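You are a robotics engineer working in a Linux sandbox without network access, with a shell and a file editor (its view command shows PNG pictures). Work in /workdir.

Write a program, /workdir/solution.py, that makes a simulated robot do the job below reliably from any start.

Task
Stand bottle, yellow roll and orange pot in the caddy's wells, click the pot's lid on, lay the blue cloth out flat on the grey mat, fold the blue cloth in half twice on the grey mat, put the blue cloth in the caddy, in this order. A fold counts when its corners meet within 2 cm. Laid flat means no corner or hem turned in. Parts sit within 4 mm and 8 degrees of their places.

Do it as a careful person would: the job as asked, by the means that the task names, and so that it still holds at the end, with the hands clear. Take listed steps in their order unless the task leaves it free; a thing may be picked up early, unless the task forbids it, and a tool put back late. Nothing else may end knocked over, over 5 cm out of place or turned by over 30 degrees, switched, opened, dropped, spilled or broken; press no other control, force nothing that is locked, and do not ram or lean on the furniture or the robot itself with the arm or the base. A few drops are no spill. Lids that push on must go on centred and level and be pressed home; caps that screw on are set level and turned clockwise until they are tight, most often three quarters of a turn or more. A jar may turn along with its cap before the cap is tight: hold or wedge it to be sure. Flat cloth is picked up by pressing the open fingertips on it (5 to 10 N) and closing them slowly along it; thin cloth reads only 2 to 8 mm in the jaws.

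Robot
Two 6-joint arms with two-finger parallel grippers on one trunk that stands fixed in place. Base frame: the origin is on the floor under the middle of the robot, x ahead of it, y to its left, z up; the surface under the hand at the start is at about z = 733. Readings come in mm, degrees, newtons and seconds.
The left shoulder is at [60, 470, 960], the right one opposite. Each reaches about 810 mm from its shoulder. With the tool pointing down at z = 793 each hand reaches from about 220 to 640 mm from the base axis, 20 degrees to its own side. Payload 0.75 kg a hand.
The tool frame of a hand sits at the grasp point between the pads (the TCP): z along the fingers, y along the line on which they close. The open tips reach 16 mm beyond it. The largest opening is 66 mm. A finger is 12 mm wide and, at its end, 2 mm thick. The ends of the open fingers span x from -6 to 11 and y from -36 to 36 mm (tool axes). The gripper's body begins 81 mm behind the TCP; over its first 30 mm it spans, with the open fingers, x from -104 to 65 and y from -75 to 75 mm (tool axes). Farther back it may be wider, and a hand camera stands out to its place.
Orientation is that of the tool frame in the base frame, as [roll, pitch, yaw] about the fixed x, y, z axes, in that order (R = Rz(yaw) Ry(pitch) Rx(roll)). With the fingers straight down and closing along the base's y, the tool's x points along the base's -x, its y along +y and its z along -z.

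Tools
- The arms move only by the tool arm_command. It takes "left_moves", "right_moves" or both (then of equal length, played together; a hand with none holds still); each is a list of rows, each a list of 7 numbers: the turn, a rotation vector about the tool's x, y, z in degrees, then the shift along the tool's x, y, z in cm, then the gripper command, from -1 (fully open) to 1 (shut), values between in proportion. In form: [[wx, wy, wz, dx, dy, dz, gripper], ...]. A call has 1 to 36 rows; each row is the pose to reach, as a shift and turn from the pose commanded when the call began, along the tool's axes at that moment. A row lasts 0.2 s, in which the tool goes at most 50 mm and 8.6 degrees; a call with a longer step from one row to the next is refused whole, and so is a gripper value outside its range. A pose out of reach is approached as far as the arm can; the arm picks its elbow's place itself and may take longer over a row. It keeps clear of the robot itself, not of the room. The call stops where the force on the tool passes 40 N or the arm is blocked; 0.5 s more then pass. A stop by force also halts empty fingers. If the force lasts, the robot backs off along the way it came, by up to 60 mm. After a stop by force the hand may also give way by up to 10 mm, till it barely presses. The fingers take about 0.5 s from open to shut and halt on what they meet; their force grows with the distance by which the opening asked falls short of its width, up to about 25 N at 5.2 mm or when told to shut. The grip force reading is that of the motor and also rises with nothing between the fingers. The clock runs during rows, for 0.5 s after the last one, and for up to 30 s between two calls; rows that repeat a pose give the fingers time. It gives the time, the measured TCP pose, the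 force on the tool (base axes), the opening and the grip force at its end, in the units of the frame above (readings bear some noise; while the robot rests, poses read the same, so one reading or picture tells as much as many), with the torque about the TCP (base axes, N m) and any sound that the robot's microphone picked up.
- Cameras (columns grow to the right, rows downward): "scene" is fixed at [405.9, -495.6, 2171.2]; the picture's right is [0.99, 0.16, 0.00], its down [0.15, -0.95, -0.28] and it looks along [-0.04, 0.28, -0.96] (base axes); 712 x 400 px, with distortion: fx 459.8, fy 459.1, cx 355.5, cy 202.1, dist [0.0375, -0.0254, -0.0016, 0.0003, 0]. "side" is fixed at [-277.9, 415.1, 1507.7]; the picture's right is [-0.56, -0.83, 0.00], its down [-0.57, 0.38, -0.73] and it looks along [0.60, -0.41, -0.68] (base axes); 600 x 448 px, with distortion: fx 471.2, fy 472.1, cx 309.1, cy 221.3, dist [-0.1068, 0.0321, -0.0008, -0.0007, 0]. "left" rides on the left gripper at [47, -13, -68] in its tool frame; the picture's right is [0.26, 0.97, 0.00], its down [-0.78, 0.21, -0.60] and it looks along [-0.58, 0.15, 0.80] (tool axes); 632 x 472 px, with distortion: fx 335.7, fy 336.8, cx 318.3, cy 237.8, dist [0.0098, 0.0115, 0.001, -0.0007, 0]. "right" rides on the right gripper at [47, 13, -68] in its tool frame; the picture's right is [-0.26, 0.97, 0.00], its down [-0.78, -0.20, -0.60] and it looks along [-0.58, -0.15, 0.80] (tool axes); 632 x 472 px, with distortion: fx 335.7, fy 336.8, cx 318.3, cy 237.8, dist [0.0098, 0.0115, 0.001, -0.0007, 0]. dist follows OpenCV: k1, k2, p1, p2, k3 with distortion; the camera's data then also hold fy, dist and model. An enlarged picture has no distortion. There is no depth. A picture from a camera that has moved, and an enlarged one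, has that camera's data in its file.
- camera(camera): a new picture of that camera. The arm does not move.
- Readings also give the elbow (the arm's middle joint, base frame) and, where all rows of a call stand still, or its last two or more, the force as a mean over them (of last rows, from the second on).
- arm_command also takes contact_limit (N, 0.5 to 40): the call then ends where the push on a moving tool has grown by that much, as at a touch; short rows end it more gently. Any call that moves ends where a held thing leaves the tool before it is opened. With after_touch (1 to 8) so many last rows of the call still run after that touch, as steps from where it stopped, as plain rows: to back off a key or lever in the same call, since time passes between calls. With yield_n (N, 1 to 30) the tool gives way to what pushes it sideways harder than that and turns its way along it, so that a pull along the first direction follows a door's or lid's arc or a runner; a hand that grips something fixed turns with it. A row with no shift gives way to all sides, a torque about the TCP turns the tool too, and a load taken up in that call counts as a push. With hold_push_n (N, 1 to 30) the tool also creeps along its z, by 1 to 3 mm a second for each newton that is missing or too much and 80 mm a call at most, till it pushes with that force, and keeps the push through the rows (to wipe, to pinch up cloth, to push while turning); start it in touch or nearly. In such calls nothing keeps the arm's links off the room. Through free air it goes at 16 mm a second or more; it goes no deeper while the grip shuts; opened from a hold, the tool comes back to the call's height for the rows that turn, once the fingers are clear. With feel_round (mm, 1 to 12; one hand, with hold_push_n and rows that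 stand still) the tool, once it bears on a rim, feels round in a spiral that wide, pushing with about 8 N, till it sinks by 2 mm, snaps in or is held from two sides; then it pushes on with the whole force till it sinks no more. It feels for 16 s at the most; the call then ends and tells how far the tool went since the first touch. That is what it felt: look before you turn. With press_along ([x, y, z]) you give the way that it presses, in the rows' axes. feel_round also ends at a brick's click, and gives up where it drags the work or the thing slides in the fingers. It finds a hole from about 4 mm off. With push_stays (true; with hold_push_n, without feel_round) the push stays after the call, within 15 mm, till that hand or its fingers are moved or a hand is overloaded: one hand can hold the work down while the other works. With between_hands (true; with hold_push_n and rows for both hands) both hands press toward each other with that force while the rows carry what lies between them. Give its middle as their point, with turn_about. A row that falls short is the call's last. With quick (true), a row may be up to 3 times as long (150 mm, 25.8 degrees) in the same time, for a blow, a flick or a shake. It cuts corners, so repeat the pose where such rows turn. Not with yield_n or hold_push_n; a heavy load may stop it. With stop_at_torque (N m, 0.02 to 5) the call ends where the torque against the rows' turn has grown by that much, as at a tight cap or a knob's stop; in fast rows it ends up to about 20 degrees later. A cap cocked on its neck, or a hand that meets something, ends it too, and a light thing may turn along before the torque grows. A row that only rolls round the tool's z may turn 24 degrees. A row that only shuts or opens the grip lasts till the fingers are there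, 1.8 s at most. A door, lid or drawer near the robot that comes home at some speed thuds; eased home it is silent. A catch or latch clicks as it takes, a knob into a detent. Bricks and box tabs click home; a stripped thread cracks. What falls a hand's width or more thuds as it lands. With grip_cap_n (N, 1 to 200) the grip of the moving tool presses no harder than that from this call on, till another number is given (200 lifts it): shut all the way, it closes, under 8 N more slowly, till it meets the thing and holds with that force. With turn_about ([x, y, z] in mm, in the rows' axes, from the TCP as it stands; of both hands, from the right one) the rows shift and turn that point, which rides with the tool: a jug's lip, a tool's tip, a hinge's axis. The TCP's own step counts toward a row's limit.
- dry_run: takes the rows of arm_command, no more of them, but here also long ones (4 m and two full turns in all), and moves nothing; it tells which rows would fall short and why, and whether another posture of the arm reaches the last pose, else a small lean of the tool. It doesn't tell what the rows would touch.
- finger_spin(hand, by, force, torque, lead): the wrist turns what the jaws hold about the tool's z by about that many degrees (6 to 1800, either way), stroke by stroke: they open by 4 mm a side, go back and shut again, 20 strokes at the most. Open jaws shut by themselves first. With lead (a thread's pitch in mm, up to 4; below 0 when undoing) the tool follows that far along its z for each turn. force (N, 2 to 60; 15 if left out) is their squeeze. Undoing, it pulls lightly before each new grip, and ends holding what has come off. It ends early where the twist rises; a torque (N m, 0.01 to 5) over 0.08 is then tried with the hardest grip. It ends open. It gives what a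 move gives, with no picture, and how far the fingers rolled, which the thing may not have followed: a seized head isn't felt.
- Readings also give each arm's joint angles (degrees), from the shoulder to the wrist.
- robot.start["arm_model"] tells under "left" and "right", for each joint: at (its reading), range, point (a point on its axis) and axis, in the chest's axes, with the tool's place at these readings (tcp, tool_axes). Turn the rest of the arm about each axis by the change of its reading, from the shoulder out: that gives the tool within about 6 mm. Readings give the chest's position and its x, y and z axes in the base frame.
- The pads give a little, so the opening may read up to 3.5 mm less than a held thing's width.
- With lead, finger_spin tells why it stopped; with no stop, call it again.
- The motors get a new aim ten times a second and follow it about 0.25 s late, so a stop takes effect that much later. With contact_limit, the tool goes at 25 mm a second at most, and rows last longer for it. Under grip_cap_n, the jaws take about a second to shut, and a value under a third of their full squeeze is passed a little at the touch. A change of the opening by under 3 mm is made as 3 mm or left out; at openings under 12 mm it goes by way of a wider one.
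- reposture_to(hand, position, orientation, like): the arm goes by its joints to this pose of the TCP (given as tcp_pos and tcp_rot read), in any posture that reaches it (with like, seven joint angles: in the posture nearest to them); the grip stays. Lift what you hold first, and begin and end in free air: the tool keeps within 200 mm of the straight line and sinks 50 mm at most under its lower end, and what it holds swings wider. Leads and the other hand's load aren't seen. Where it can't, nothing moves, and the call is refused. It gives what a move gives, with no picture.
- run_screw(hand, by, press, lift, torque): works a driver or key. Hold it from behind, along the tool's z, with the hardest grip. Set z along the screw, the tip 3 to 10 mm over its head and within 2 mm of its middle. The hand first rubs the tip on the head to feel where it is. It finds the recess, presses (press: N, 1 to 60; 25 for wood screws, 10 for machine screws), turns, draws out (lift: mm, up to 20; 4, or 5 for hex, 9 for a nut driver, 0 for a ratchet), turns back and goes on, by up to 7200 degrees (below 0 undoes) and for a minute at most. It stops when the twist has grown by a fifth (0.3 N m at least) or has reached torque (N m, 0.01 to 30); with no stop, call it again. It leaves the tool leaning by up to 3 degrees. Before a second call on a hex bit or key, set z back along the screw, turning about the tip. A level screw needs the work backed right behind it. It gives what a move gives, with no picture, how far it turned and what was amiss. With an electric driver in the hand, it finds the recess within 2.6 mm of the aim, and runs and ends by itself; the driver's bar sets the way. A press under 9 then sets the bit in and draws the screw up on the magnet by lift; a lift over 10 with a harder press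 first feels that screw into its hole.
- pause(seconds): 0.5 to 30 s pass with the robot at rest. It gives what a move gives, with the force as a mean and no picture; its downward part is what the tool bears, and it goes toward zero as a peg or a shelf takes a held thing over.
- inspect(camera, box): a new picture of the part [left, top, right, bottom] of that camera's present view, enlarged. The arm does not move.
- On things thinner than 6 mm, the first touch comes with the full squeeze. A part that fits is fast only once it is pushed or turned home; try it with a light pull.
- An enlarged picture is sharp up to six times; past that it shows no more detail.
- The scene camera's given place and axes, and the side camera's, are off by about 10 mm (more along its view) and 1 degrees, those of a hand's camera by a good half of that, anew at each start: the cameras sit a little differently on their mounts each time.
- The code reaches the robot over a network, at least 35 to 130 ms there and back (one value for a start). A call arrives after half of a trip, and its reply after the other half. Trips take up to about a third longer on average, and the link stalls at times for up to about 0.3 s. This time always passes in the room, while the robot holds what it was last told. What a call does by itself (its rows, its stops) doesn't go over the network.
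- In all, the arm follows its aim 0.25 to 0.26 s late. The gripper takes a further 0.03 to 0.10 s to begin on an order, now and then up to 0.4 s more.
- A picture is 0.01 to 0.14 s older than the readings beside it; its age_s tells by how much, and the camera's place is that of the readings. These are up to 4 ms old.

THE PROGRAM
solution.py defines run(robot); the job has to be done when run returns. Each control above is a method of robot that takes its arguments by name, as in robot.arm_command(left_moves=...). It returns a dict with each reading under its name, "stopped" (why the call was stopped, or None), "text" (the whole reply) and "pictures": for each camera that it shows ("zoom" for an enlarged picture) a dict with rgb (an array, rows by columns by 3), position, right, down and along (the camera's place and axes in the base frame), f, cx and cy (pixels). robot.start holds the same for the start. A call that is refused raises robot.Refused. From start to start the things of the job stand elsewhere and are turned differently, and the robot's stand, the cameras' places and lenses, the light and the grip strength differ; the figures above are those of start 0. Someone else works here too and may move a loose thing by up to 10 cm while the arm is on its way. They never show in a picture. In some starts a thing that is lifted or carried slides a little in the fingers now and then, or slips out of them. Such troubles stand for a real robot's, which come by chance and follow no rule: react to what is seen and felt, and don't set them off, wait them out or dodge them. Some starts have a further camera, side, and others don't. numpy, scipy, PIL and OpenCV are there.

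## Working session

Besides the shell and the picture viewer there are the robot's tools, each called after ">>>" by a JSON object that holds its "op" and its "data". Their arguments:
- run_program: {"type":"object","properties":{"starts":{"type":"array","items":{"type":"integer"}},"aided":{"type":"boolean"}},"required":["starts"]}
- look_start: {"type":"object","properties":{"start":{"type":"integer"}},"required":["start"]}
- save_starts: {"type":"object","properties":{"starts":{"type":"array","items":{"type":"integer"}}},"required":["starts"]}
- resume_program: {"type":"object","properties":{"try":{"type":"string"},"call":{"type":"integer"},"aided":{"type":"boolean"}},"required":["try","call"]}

Start 0 reads:
time: 0.0
left_tcp_pos: [414.1, 318.3, 1000.7]
left_tcp_rot: [179.5, -1.0, 179.9]
left_wrist_force: [0.3, 0.2, -0.2]
left_wrist_torque: [-0.01, 0.0, 0.02]
left_gripper_width: 66.1
left_grasp_force: 0.0
left_joint angles: [23.2, 6.7, 0.0, 93.1, 0.0, 81.5, 23.1]
left_elbow: [145.8, 432.9, 1250.9]
right_tcp_pos: [350.4, -25.4, 983.8]
right_tcp_rot: [-178.8, -0.8, -179.6]
right_wrist_force: [0.0, -0.6, -0.1]
right_wrist_torque: [0.01, 0.02, 0.01]
right_gripper_width: 66.1
right_grasp_force: 0.0
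right_joint angles: [56.9, 39.8, 0.0, 44.1, 0.0, 97.5, 56.4]
right_elbow: [190.0, -271.0, 1151.8]
chest position: [-0.2, -0.1, 960.3]
chest axes: [[1.0, 0.0004, 0.0], [-0.0004, 1.0, 0.0], [0.0, 0.0, 1.0]]
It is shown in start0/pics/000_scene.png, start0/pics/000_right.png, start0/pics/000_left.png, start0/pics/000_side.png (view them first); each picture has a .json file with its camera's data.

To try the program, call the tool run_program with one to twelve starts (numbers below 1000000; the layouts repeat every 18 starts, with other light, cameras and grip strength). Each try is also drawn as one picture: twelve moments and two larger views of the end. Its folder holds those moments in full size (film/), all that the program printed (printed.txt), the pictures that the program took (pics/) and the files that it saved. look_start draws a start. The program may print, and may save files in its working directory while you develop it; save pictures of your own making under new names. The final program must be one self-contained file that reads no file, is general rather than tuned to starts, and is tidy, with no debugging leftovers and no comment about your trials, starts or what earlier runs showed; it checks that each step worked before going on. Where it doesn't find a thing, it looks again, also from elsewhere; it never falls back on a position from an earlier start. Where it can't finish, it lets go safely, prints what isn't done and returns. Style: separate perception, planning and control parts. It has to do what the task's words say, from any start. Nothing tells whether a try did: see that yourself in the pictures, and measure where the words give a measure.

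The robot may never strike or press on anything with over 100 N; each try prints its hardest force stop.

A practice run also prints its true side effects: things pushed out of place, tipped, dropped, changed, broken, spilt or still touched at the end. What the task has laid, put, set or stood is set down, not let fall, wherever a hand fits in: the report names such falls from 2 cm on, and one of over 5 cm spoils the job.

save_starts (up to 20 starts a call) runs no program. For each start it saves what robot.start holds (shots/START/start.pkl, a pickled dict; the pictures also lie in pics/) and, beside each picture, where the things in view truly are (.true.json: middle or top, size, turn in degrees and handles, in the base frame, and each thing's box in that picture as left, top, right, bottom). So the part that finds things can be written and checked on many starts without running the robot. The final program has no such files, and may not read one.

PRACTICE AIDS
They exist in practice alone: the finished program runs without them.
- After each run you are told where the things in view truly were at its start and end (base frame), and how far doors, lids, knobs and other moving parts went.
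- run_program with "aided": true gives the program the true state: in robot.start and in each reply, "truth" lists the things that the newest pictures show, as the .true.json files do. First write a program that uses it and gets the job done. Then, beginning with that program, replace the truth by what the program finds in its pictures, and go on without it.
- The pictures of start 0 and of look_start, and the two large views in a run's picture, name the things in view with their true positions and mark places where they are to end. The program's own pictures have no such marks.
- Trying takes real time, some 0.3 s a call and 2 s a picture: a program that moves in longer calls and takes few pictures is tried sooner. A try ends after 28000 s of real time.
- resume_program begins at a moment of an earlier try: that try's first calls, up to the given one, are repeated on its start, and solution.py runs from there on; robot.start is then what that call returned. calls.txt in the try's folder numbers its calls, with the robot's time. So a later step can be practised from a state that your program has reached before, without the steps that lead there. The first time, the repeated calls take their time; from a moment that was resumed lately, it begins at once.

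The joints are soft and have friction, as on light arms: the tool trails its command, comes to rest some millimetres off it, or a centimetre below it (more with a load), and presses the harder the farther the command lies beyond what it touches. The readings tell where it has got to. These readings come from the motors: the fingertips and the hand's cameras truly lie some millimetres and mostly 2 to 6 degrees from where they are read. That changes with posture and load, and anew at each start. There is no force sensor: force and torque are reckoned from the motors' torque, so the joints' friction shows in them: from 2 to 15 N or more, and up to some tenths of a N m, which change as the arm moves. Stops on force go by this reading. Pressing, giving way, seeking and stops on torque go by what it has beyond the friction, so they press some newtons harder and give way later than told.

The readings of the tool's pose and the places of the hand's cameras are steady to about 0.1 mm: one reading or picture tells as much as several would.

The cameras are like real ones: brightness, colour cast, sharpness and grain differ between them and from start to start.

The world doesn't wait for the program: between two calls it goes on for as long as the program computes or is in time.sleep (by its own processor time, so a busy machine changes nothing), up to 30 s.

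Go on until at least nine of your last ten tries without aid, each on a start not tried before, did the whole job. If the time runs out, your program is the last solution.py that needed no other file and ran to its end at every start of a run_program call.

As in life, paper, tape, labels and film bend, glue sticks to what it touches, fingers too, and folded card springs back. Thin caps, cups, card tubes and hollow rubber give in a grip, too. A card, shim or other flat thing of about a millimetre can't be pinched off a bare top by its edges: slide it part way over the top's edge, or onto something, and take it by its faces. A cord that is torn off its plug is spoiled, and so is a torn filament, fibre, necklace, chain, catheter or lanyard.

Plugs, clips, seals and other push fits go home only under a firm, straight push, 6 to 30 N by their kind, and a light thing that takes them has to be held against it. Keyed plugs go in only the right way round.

```bash
cd /workdir; ls -laR . | head -60; cat start0/pics/*.json | head -150; nproc; free -g; python3 -c "import cv2, numpy, scipy; print(cv2.__version__, numpy.__version__, scipy.__version__)"; python3 --version
```

```text
.:
total 16
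drwxr-xr-x  4 agent agent 4096 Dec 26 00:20 .
drwxr-xr-x 22 root  root  4096 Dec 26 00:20 ..
drwxr-xr-x  2 agent agent 4096 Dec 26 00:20 pics
drwxr-xr-x  3 agent agent 4096 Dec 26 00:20 start0

./pics:
total 8
drwxr-xr-x 2 agent agent 4096 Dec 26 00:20 .
drwxr-xr-x 4 agent agent 4096 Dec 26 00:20 ..

./start0:
total 12
drwxr-xr-x 3 agent agent 4096 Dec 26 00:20 .
drwxr-xr-x 4 agent agent 4096 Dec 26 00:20 ..
drwxr-xr-x 2 agent agent 4096 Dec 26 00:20 pics

./start0/pics:
total 1492
drwxr-xr-x 2 agent agent   4096 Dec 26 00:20 .
drwxr-xr-x 3 agent agent   4096 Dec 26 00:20 ..
-rw-r--r-- 1 agent agent    270 Jan  1  1970 000_left.json
-rw-r--r-- 1 agent agent 416263 Jan  1  1970 000_left.png
-rw-r--r-- 1 agent agent    274 Jan  1  1970 000_right.json
-rw-r--r-- 1 agent agent 361349 Jan  1  1970 000_right.png
-rw-r--r-- 1 agent agent    275 Jan  1  1970 000_scene.json
-rw-r--r-- 1 agent agent 337734 Jan  1  1970 000_scene.png
-rw-r--r-- 1 agent agent    277 Jan  1  1970 000_side.json
-rw-r--r-- 1 agent agent 377161 Jan  1  1970 000_side.png
{"position": [368.2, 305.4, 1070.1], "right": [-0.2541, 0.967, 0.0126], "down": [0.786, 0.199, 0.5854], "along": [0.5636, 0.1587, -0.8107], "f": 335.7, "cx": 318.3, "cy": 237.8, "fy": 336.8, "dist": [0.0098, 0.0115, 0.001, -0.0007, 0], "model": "radial", "age_s": 0.096}{"position": [304.2, -11.0, 1051.9], "right": [0.2481, 0.9684, -0.0243], "down": [0.7849, -0.1863, 0.591], "along": [0.5679, -0.1657, -0.8063], "f": 335.7, "cx": 318.3, "cy": 237.8, "fy": 336.8, "dist": [0.0098, 0.0115, 0.001, -0.0007, 0], "model": "radial", "age_s": 0.115}{"position": [405.9, -495.6, 2171.2], "right": [0.9879, 0.1553, 0.0], "down": [0.1488, -0.9471, -0.2844], "along": [-0.0442, 0.2809, -0.9587], "f": 459.8, "cx": 355.5, "cy": 202.1, "fy": 459.1, "dist": [0.0375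, -0.0254, -0.0016, 0.0003, 0], "model": "radial", "age_s": 0.093}{"position": [-277.9, 415.1, 1507.7], "right": [-0.5611, -0.8277, 0.0], "down": [-0.5653, 0.3832, -0.7304], "along": [0.6046, -0.4099, -0.683], "f": 471.2, "cx": 309.1, "cy": 221.3, "fy": 472.1, "dist": [-0.1068, 0.0321, -0.0008, -0.0007, 0], "model": "radial", "age_s": 0.098}2
               total        used        free      shared  buff/cache   available
Mem:               3           0           3           0           0           3
Swap:              0           0           0
4.12.0 2.3.5 1.16.1
Python 3.13.15
```

View /workdir/start0/pics/000_scene.png

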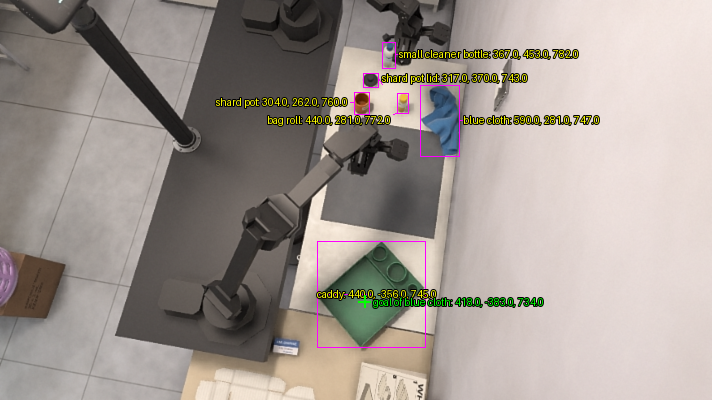

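View /workdir/start0/pics/000_right.png

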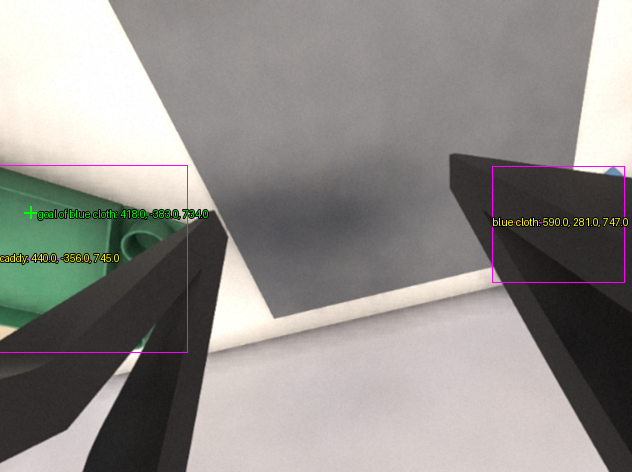

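View /workdir/start0/pics/000_left.png

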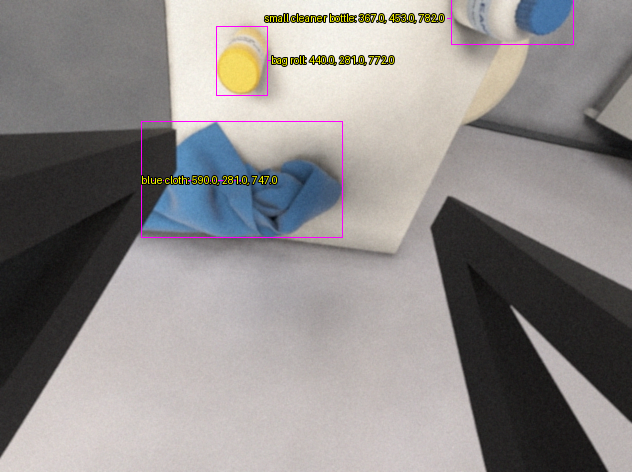

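View /workdir/start0/pics/000_side.png

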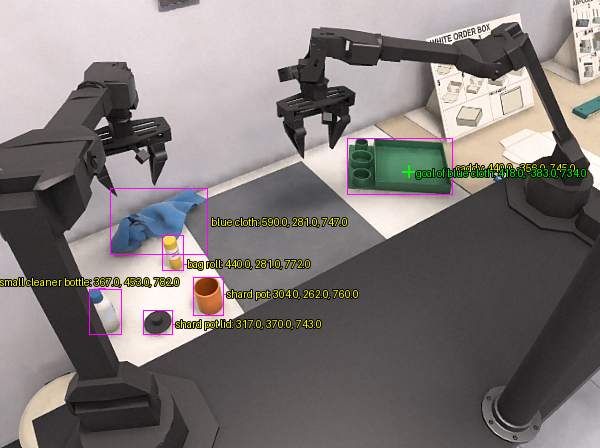

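>>> {"op": "save_starts", "data": {"starts": [0,1,2,3,4,5,6,7,8,9,10,11,12,13,14,15,16,17]}}

```text
shots/0: start.pkl, pics/000_scene.true.json, pics/000_right.true.json, pics/000_left.true.json, pics/000_side.true.json
shots/1: start.pkl, pics/000_scene.true.json, pics/000_right.true.json, pics/000_left.true.json, pics/000_side.true.json
shots/2: start.pkl, pics/000_scene.true.json, pics/000_right.true.json, pics/000_left.true.json, pics/000_side.true.json
shots/3: start.pkl, pics/000_scene.true.json, pics/000_right.true.json, pics/000_left.true.json, pics/000_side.true.json
shots/4: start.pkl, pics/000_scene.true.json, pics/000_right.true.json, pics/000_left.true.json, pics/000_side.true.json
shots/5: start.pkl, pics/000_scene.true.json, pics/000_right.true.json, pics/000_left.true.json, pics/000_side.true.json
shots/6: start.pkl, pics/000_scene.true.json, pics/000_right.true.json, pics/000_left.true.json, pics/000_side.true.json
shots/7: start.pkl, pics/000_scene.true.json, pics/000_right.true.json, pics/000_left.true.json, pics/000_side.true.json
shots/8: start.pkl, pics/000_scene.true.json, pics/000_right.true.json, pics/000_left.true.json, pics/000_side.true.json
shots/9: start.pkl, pics/000_scene.true.json, pics/000_right.true.json, pics/000_left.true.json, pics/000_side.true.json
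shots/10: start.pkl, pics/000_scene.true.json, pics/000_right.true.json, pics/000_left.true.json, pics/000_side.true.json
shots/11: start.pkl, pics/000_scene.true.json, pics/000_right.true.json, pics/000_left.true.json, pics/000_side.true.json
shots/12: start.pkl, pics/000_scene.true.json, pics/000_right.true.json, pics/000_left.true.json, pics/000_side.true.json
shots/13: start.pkl, pics/000_scene.true.json, pics/000_right.true.json, pics/000_left.true.json, pics/000_side.true.json
shots/14: start.pkl, pics/000_scene.true.json, pics/000_right.true.json, pics/000_left.true.json, pics/000_side.true.json
shots/15: start.pkl, pics/000_scene.true.json, pics/000_right.true.json, pics/000_left.true.json, pics/000_side.true.json
shots/16: start.pkl, pics/000_scene.true.json, pics/000_right.true.json, pics/000_left.true.json, pics/000_side.true.json
shots/17: start.pkl, pics/000_scene.true.json, pics/000_right.true.json, pics/000_left.true.json, pics/000_side.true.json
```

```bash
cd /workdir; ls -R shots/0; cat shots/0/pics/000_scene.true.json; python3 -c "
import pickle
s=pickle.load(open('shots/0/start.pkl','rb'))
for k,v in s.items():
    if k=='pictures':
        for c,p in v.items(): print(c,{a:(b if a!='rgb' else b.shape) for a,b in p.items()})
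    else: print(k,repr(v))
"
```

```text
shots/0:
pics
start.pkl

shots/0/pics:
000_left.json
000_left.png
000_left.true.json
000_right.json
000_right.png
000_right.true.json
000_scene.json
000_scene.png
000_scene.true.json
000_side.json
000_side.png
000_side.true.json
{"time_s": 0.0, "things": [{"name": "caddy", "centre": [440.0, -356.0, 745.0], "size": [196.0, 266.0, 30.0], "yaw": -39.0, "tilt": 0, "foot_top_z": [730.0, 760.0], "box": [317, 241, 425, 347]}, {"name": "small cleaner bottle", "centre": [367.0, 453.0, 782.0], "size": [40.0, 40.0, 104.0], "yaw": 39.0, "tilt": 0, "foot_top_z": [730.0, 834.0], "box": [382, 42, 395, 68]}, {"name": "bag roll", "centre": [440.0, 281.0, 772.0], "size": [28.0, 28.0, 85.0], "yaw": -80.0, "tilt": 0, "foot_top_z": [730.0, 815.0], "box": [397, 93, 408, 113]}, {"name": "shard pot", "centre": [304.0, 262.0, 760.0], "size": [52.0, 52.0, 60.0], "yaw": 79.0, "tilt": 0, "foot_top_z": [730.0, 790.0], "box": [354, 92, 369, 114]}, {"name": "shard pot lid", "centre": [317.0, 370.0, 743.0], "size": [54.0, 54.0, 27.0], "yaw": 5.0, "tilt": 0, "foot_top_z": [730.0, 757.0], "box": [363, 73, 378, 87]}, {"name": "blue cloth", "centre": [590.0, 281.0, 747.0], "corners": [[533.0, 365.0, 753.0], [605.0, 131.0, 734.0], [649.0, 150.0, 743.0], [575.0, 386.0, 748.0]], "top_z": 788.0, "own_corners": [[586.0, 360.0, 731.0], [590.0, 276.0, 731.0], [605.0, 131.0, 734.0], [511.0, 255.0, 731.0]], "lies_open": 0.25, "box": [420, 85, 459, 156]}, {"name": "grey mat", "top": [425.0, 29.0, 733.0], "size": [366.0, 366.0], "yaw": -90.0}, {"name": "caddy", "top": [418.0, -383.0, 734.0], "size": [190.0, 190.0], "yaw": -39.0}]}stopped None
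text 'time: 0.0\nleft_tcp_pos: [414.1, 318.3, 1000.7]\nleft_tcp_rot: [179.5, -1.0, 179.9]\nleft_wrist_force: [0.3, 0.2, -0.2]\nleft_wrist_torque: [-0.01, 0.0, 0.02]\nleft_gripper_width: 66.1\nleft_grasp_force: 0.0\nleft_joint angles: [23.2, 6.7, 0.0, 93.1, 0.0, 81.5, 23.1]\nleft_elbow: [145.8, 432.9, 1250.9]\nright_tcp_pos: [350.4, -25.4, 983.8]\nright_tcp_rot: [-178.8, -0.8, -179.6]\nright_wrist_force: [0.0, -0.6, -0.1]\nright_wrist_torque: [0.01, 0.02, 0.01]\nright_gripper_width: 66.1\nright_grasp_force: 0.0\nright_joint angles: [56.9, 39.8, 0.0, 44.1, 0.0, 97.5, 56.4]\nright_elbow: [190.0, -271.0, 1151.8]\nchest position: [-0.2, -0.1, 960.3]\nchest axes: [[1.0, 0.0004, 0.0], [-0.0004, 1.0, 0.0], [0.0, 0.0, 1.0]]'
time 0.0
left_tcp_pos [414.1, 318.3, 1000.7]
left_tcp_rot [179.5, -1.0, 179.9]
left_wrist_force [0.3, 0.2, -0.2]
left_wrist_torque [-0.01, 0.0, 0.02]
left_gripper_width 66.1
left_grasp_force 0.0
left_joint angles [23.2, 6.7, 0.0, 93.1, 0.0, 81.5, 23.1]
left_elbow [145.8, 432.9, 1250.9]
right_tcp_pos [350.4, -25.4, 983.8]
right_tcp_rot [-178.8, -0.8, -179.6]
right_wrist_force [0.0, -0.6, -0.1]
right_wrist_torque [0.01, 0.02, 0.01]
right_gripper_width 66.1
right_grasp_force 0.0
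right_joint angles [56.9, 39.8, 0.0, 44.1, 0.0, 97.5, 56.4]
right_elbow [190.0, -271.0, 1151.8]
chest position [-0.2, -0.1, 960.3]
chest axes [[1.0, 0.0004, 0.0], [-0.0004, 1.0, 0.0], [0.0, 0.0, 1.0]]
scene {'position': array([ 405.9, -495.6, 2171.2]), 'right': array([0.9879, 0.1553, 0.    ]), 'down': array([ 0.1488, -0.9471, -0.2844]), 'along': array([-0.0442,  0.2809, -0.9587]), 'f': 459.8, 'cx': 355.5, 'cy': 202.1, 'fy': 459.1, 'dist': array([ 0.0375, -0.0254, -0.0016,  0.0003,  0.    ]), 'model': 'radial', 'age_s': 0.093, 'rgb': (400, 712, 3)}
right {'position': array([ 304.2,  -11. , 1051.9]), 'right': array([ 0.2481,  0.9684, -0.0243]), 'down': array([ 0.7849, -0.1863,  0.591 ]), 'along': array([ 0.5679, -0.1657, -0.8063]), 'f': 335.7, 'cx': 318.3, 'cy': 237.8, 'fy': 336.8, 'dist': array([ 0.0098,  0.0115,  0.001 , -0.0007,  0.    ]), 'model': 'radial', 'age_s': 0.115, 'rgb': (472, 632, 3)}
left {'position': array([ 368.2,  305.4, 1070.1]), 'right': array([-0.2541,  0.967 ,  0.0126]), 'down': array([0.786 , 0.199 , 0.5854]), 'along': array([ 0.5636,  0.1587, -0.8107]), 'f': 335.7, 'cx': 318.3, 'cy': 237.8, 'fy': 336.8, 'dist': array([ 0.0098,  0.0115,  0.001 , -0.0007,  0.    ]), 'model': 'radial', 'age_s': 0.096, 'rgb': (472, 632, 3)}
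side {'position': array([-277.9,  415.1, 1507.7]), 'right': array([-0.5611, -0.8277,  0.    ]), 'down': array([-0.5653,  0.3832, -0.7304]), 'along': array([ 0.6046, -0.4099, -0.683 ]), 'f': 471.2, 'cx': 309.1, 'cy': 221.3, 'fy': 472.1, 'dist': array([-0.1068,  0.0321, -0.0008, -0.0007,  0.    ]), 'model': 'radial', 'age_s': 0.098, 'rgb': (448, 600, 3)}
arm_model {'left': {'at': [23.23, 6.65, 0.0, 93.07, -0.04, 81.46, 23.05], 'range': [[-175.0, 175.0], [-104.0, 70.0], [0.0, 0.0], [2.0, 178.0], [-175.0, 175.0], [-105.0, 126.0], [-175.0, 175.0]], 'point': [[60.0, 470.0, -48.0], [60.0, 470.0, 0.0], [60.0, 470.0, 0.0], [146.3, 433.0, 291.1], [327.4, 355.2, 257.3], [418.0, 316.4, 240.4], [416.1, 317.3, 135.7]], 'axis': [[0.0, 0.0, -1.0], [0.3944, 0.9189, 0.0], [0.0, 0.0, 0.0], [0.3944, 0.9189, 0.0], [-0.9058, 0.3887, 0.1689], [0.3945, 0.9189, 0.0008], [0.0186, -0.0088, 0.9998]], 'slides': [False, False, False, False, False, False, False], 'tcp': [414.4, 318.1, 40.7], 'tool_axes': [[-0.9998, 0.0023, 0.0178], [0.0025, 1.0, 0.0088], [-0.0178, 0.0088, -0.9998]]}, 'right': {'at': [56.85, 39.85, 0.0, 44.15, 0.04, 97.5, 56.39], 'range': [[-175.0, 175.0], [-104.0, 70.0], [0.0, 0.0], [2.0, 178.0], [-175.0, 175.0], [-105.0, 126.0], [-175.0, 175.0]], 'point': [[60.0, -470.0, -48.1], [60.0, -470.0, 0.0], [60.0, -470.0, 0.0], [190.1, -270.8, 192.2], [298.9, -104.2, 213.1], [353.2, -21.0, 223.6], [351.7, -23.2, 118.9]], 'axis': [[0.0, 0.0, 1.0], [-0.8373, 0.5468, 0.0], [0.0, 0.0, 0.0], [-0.8373, 0.5468, 0.0], [0.5438, 0.8327, 0.1047], [-0.8373, 0.5467, 0.0008], [-0.0149, -0.0214, -0.9997]], 'slides': [False, False, False, False, False, False, False], 'tcp': [350.3, -25.2, 23.9], 'tool_axes': [[-0.9999, -0.0073, 0.0142], [-0.0076, 0.9997, -0.0212], [-0.0141, -0.0213, -0.9997]]}}
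```

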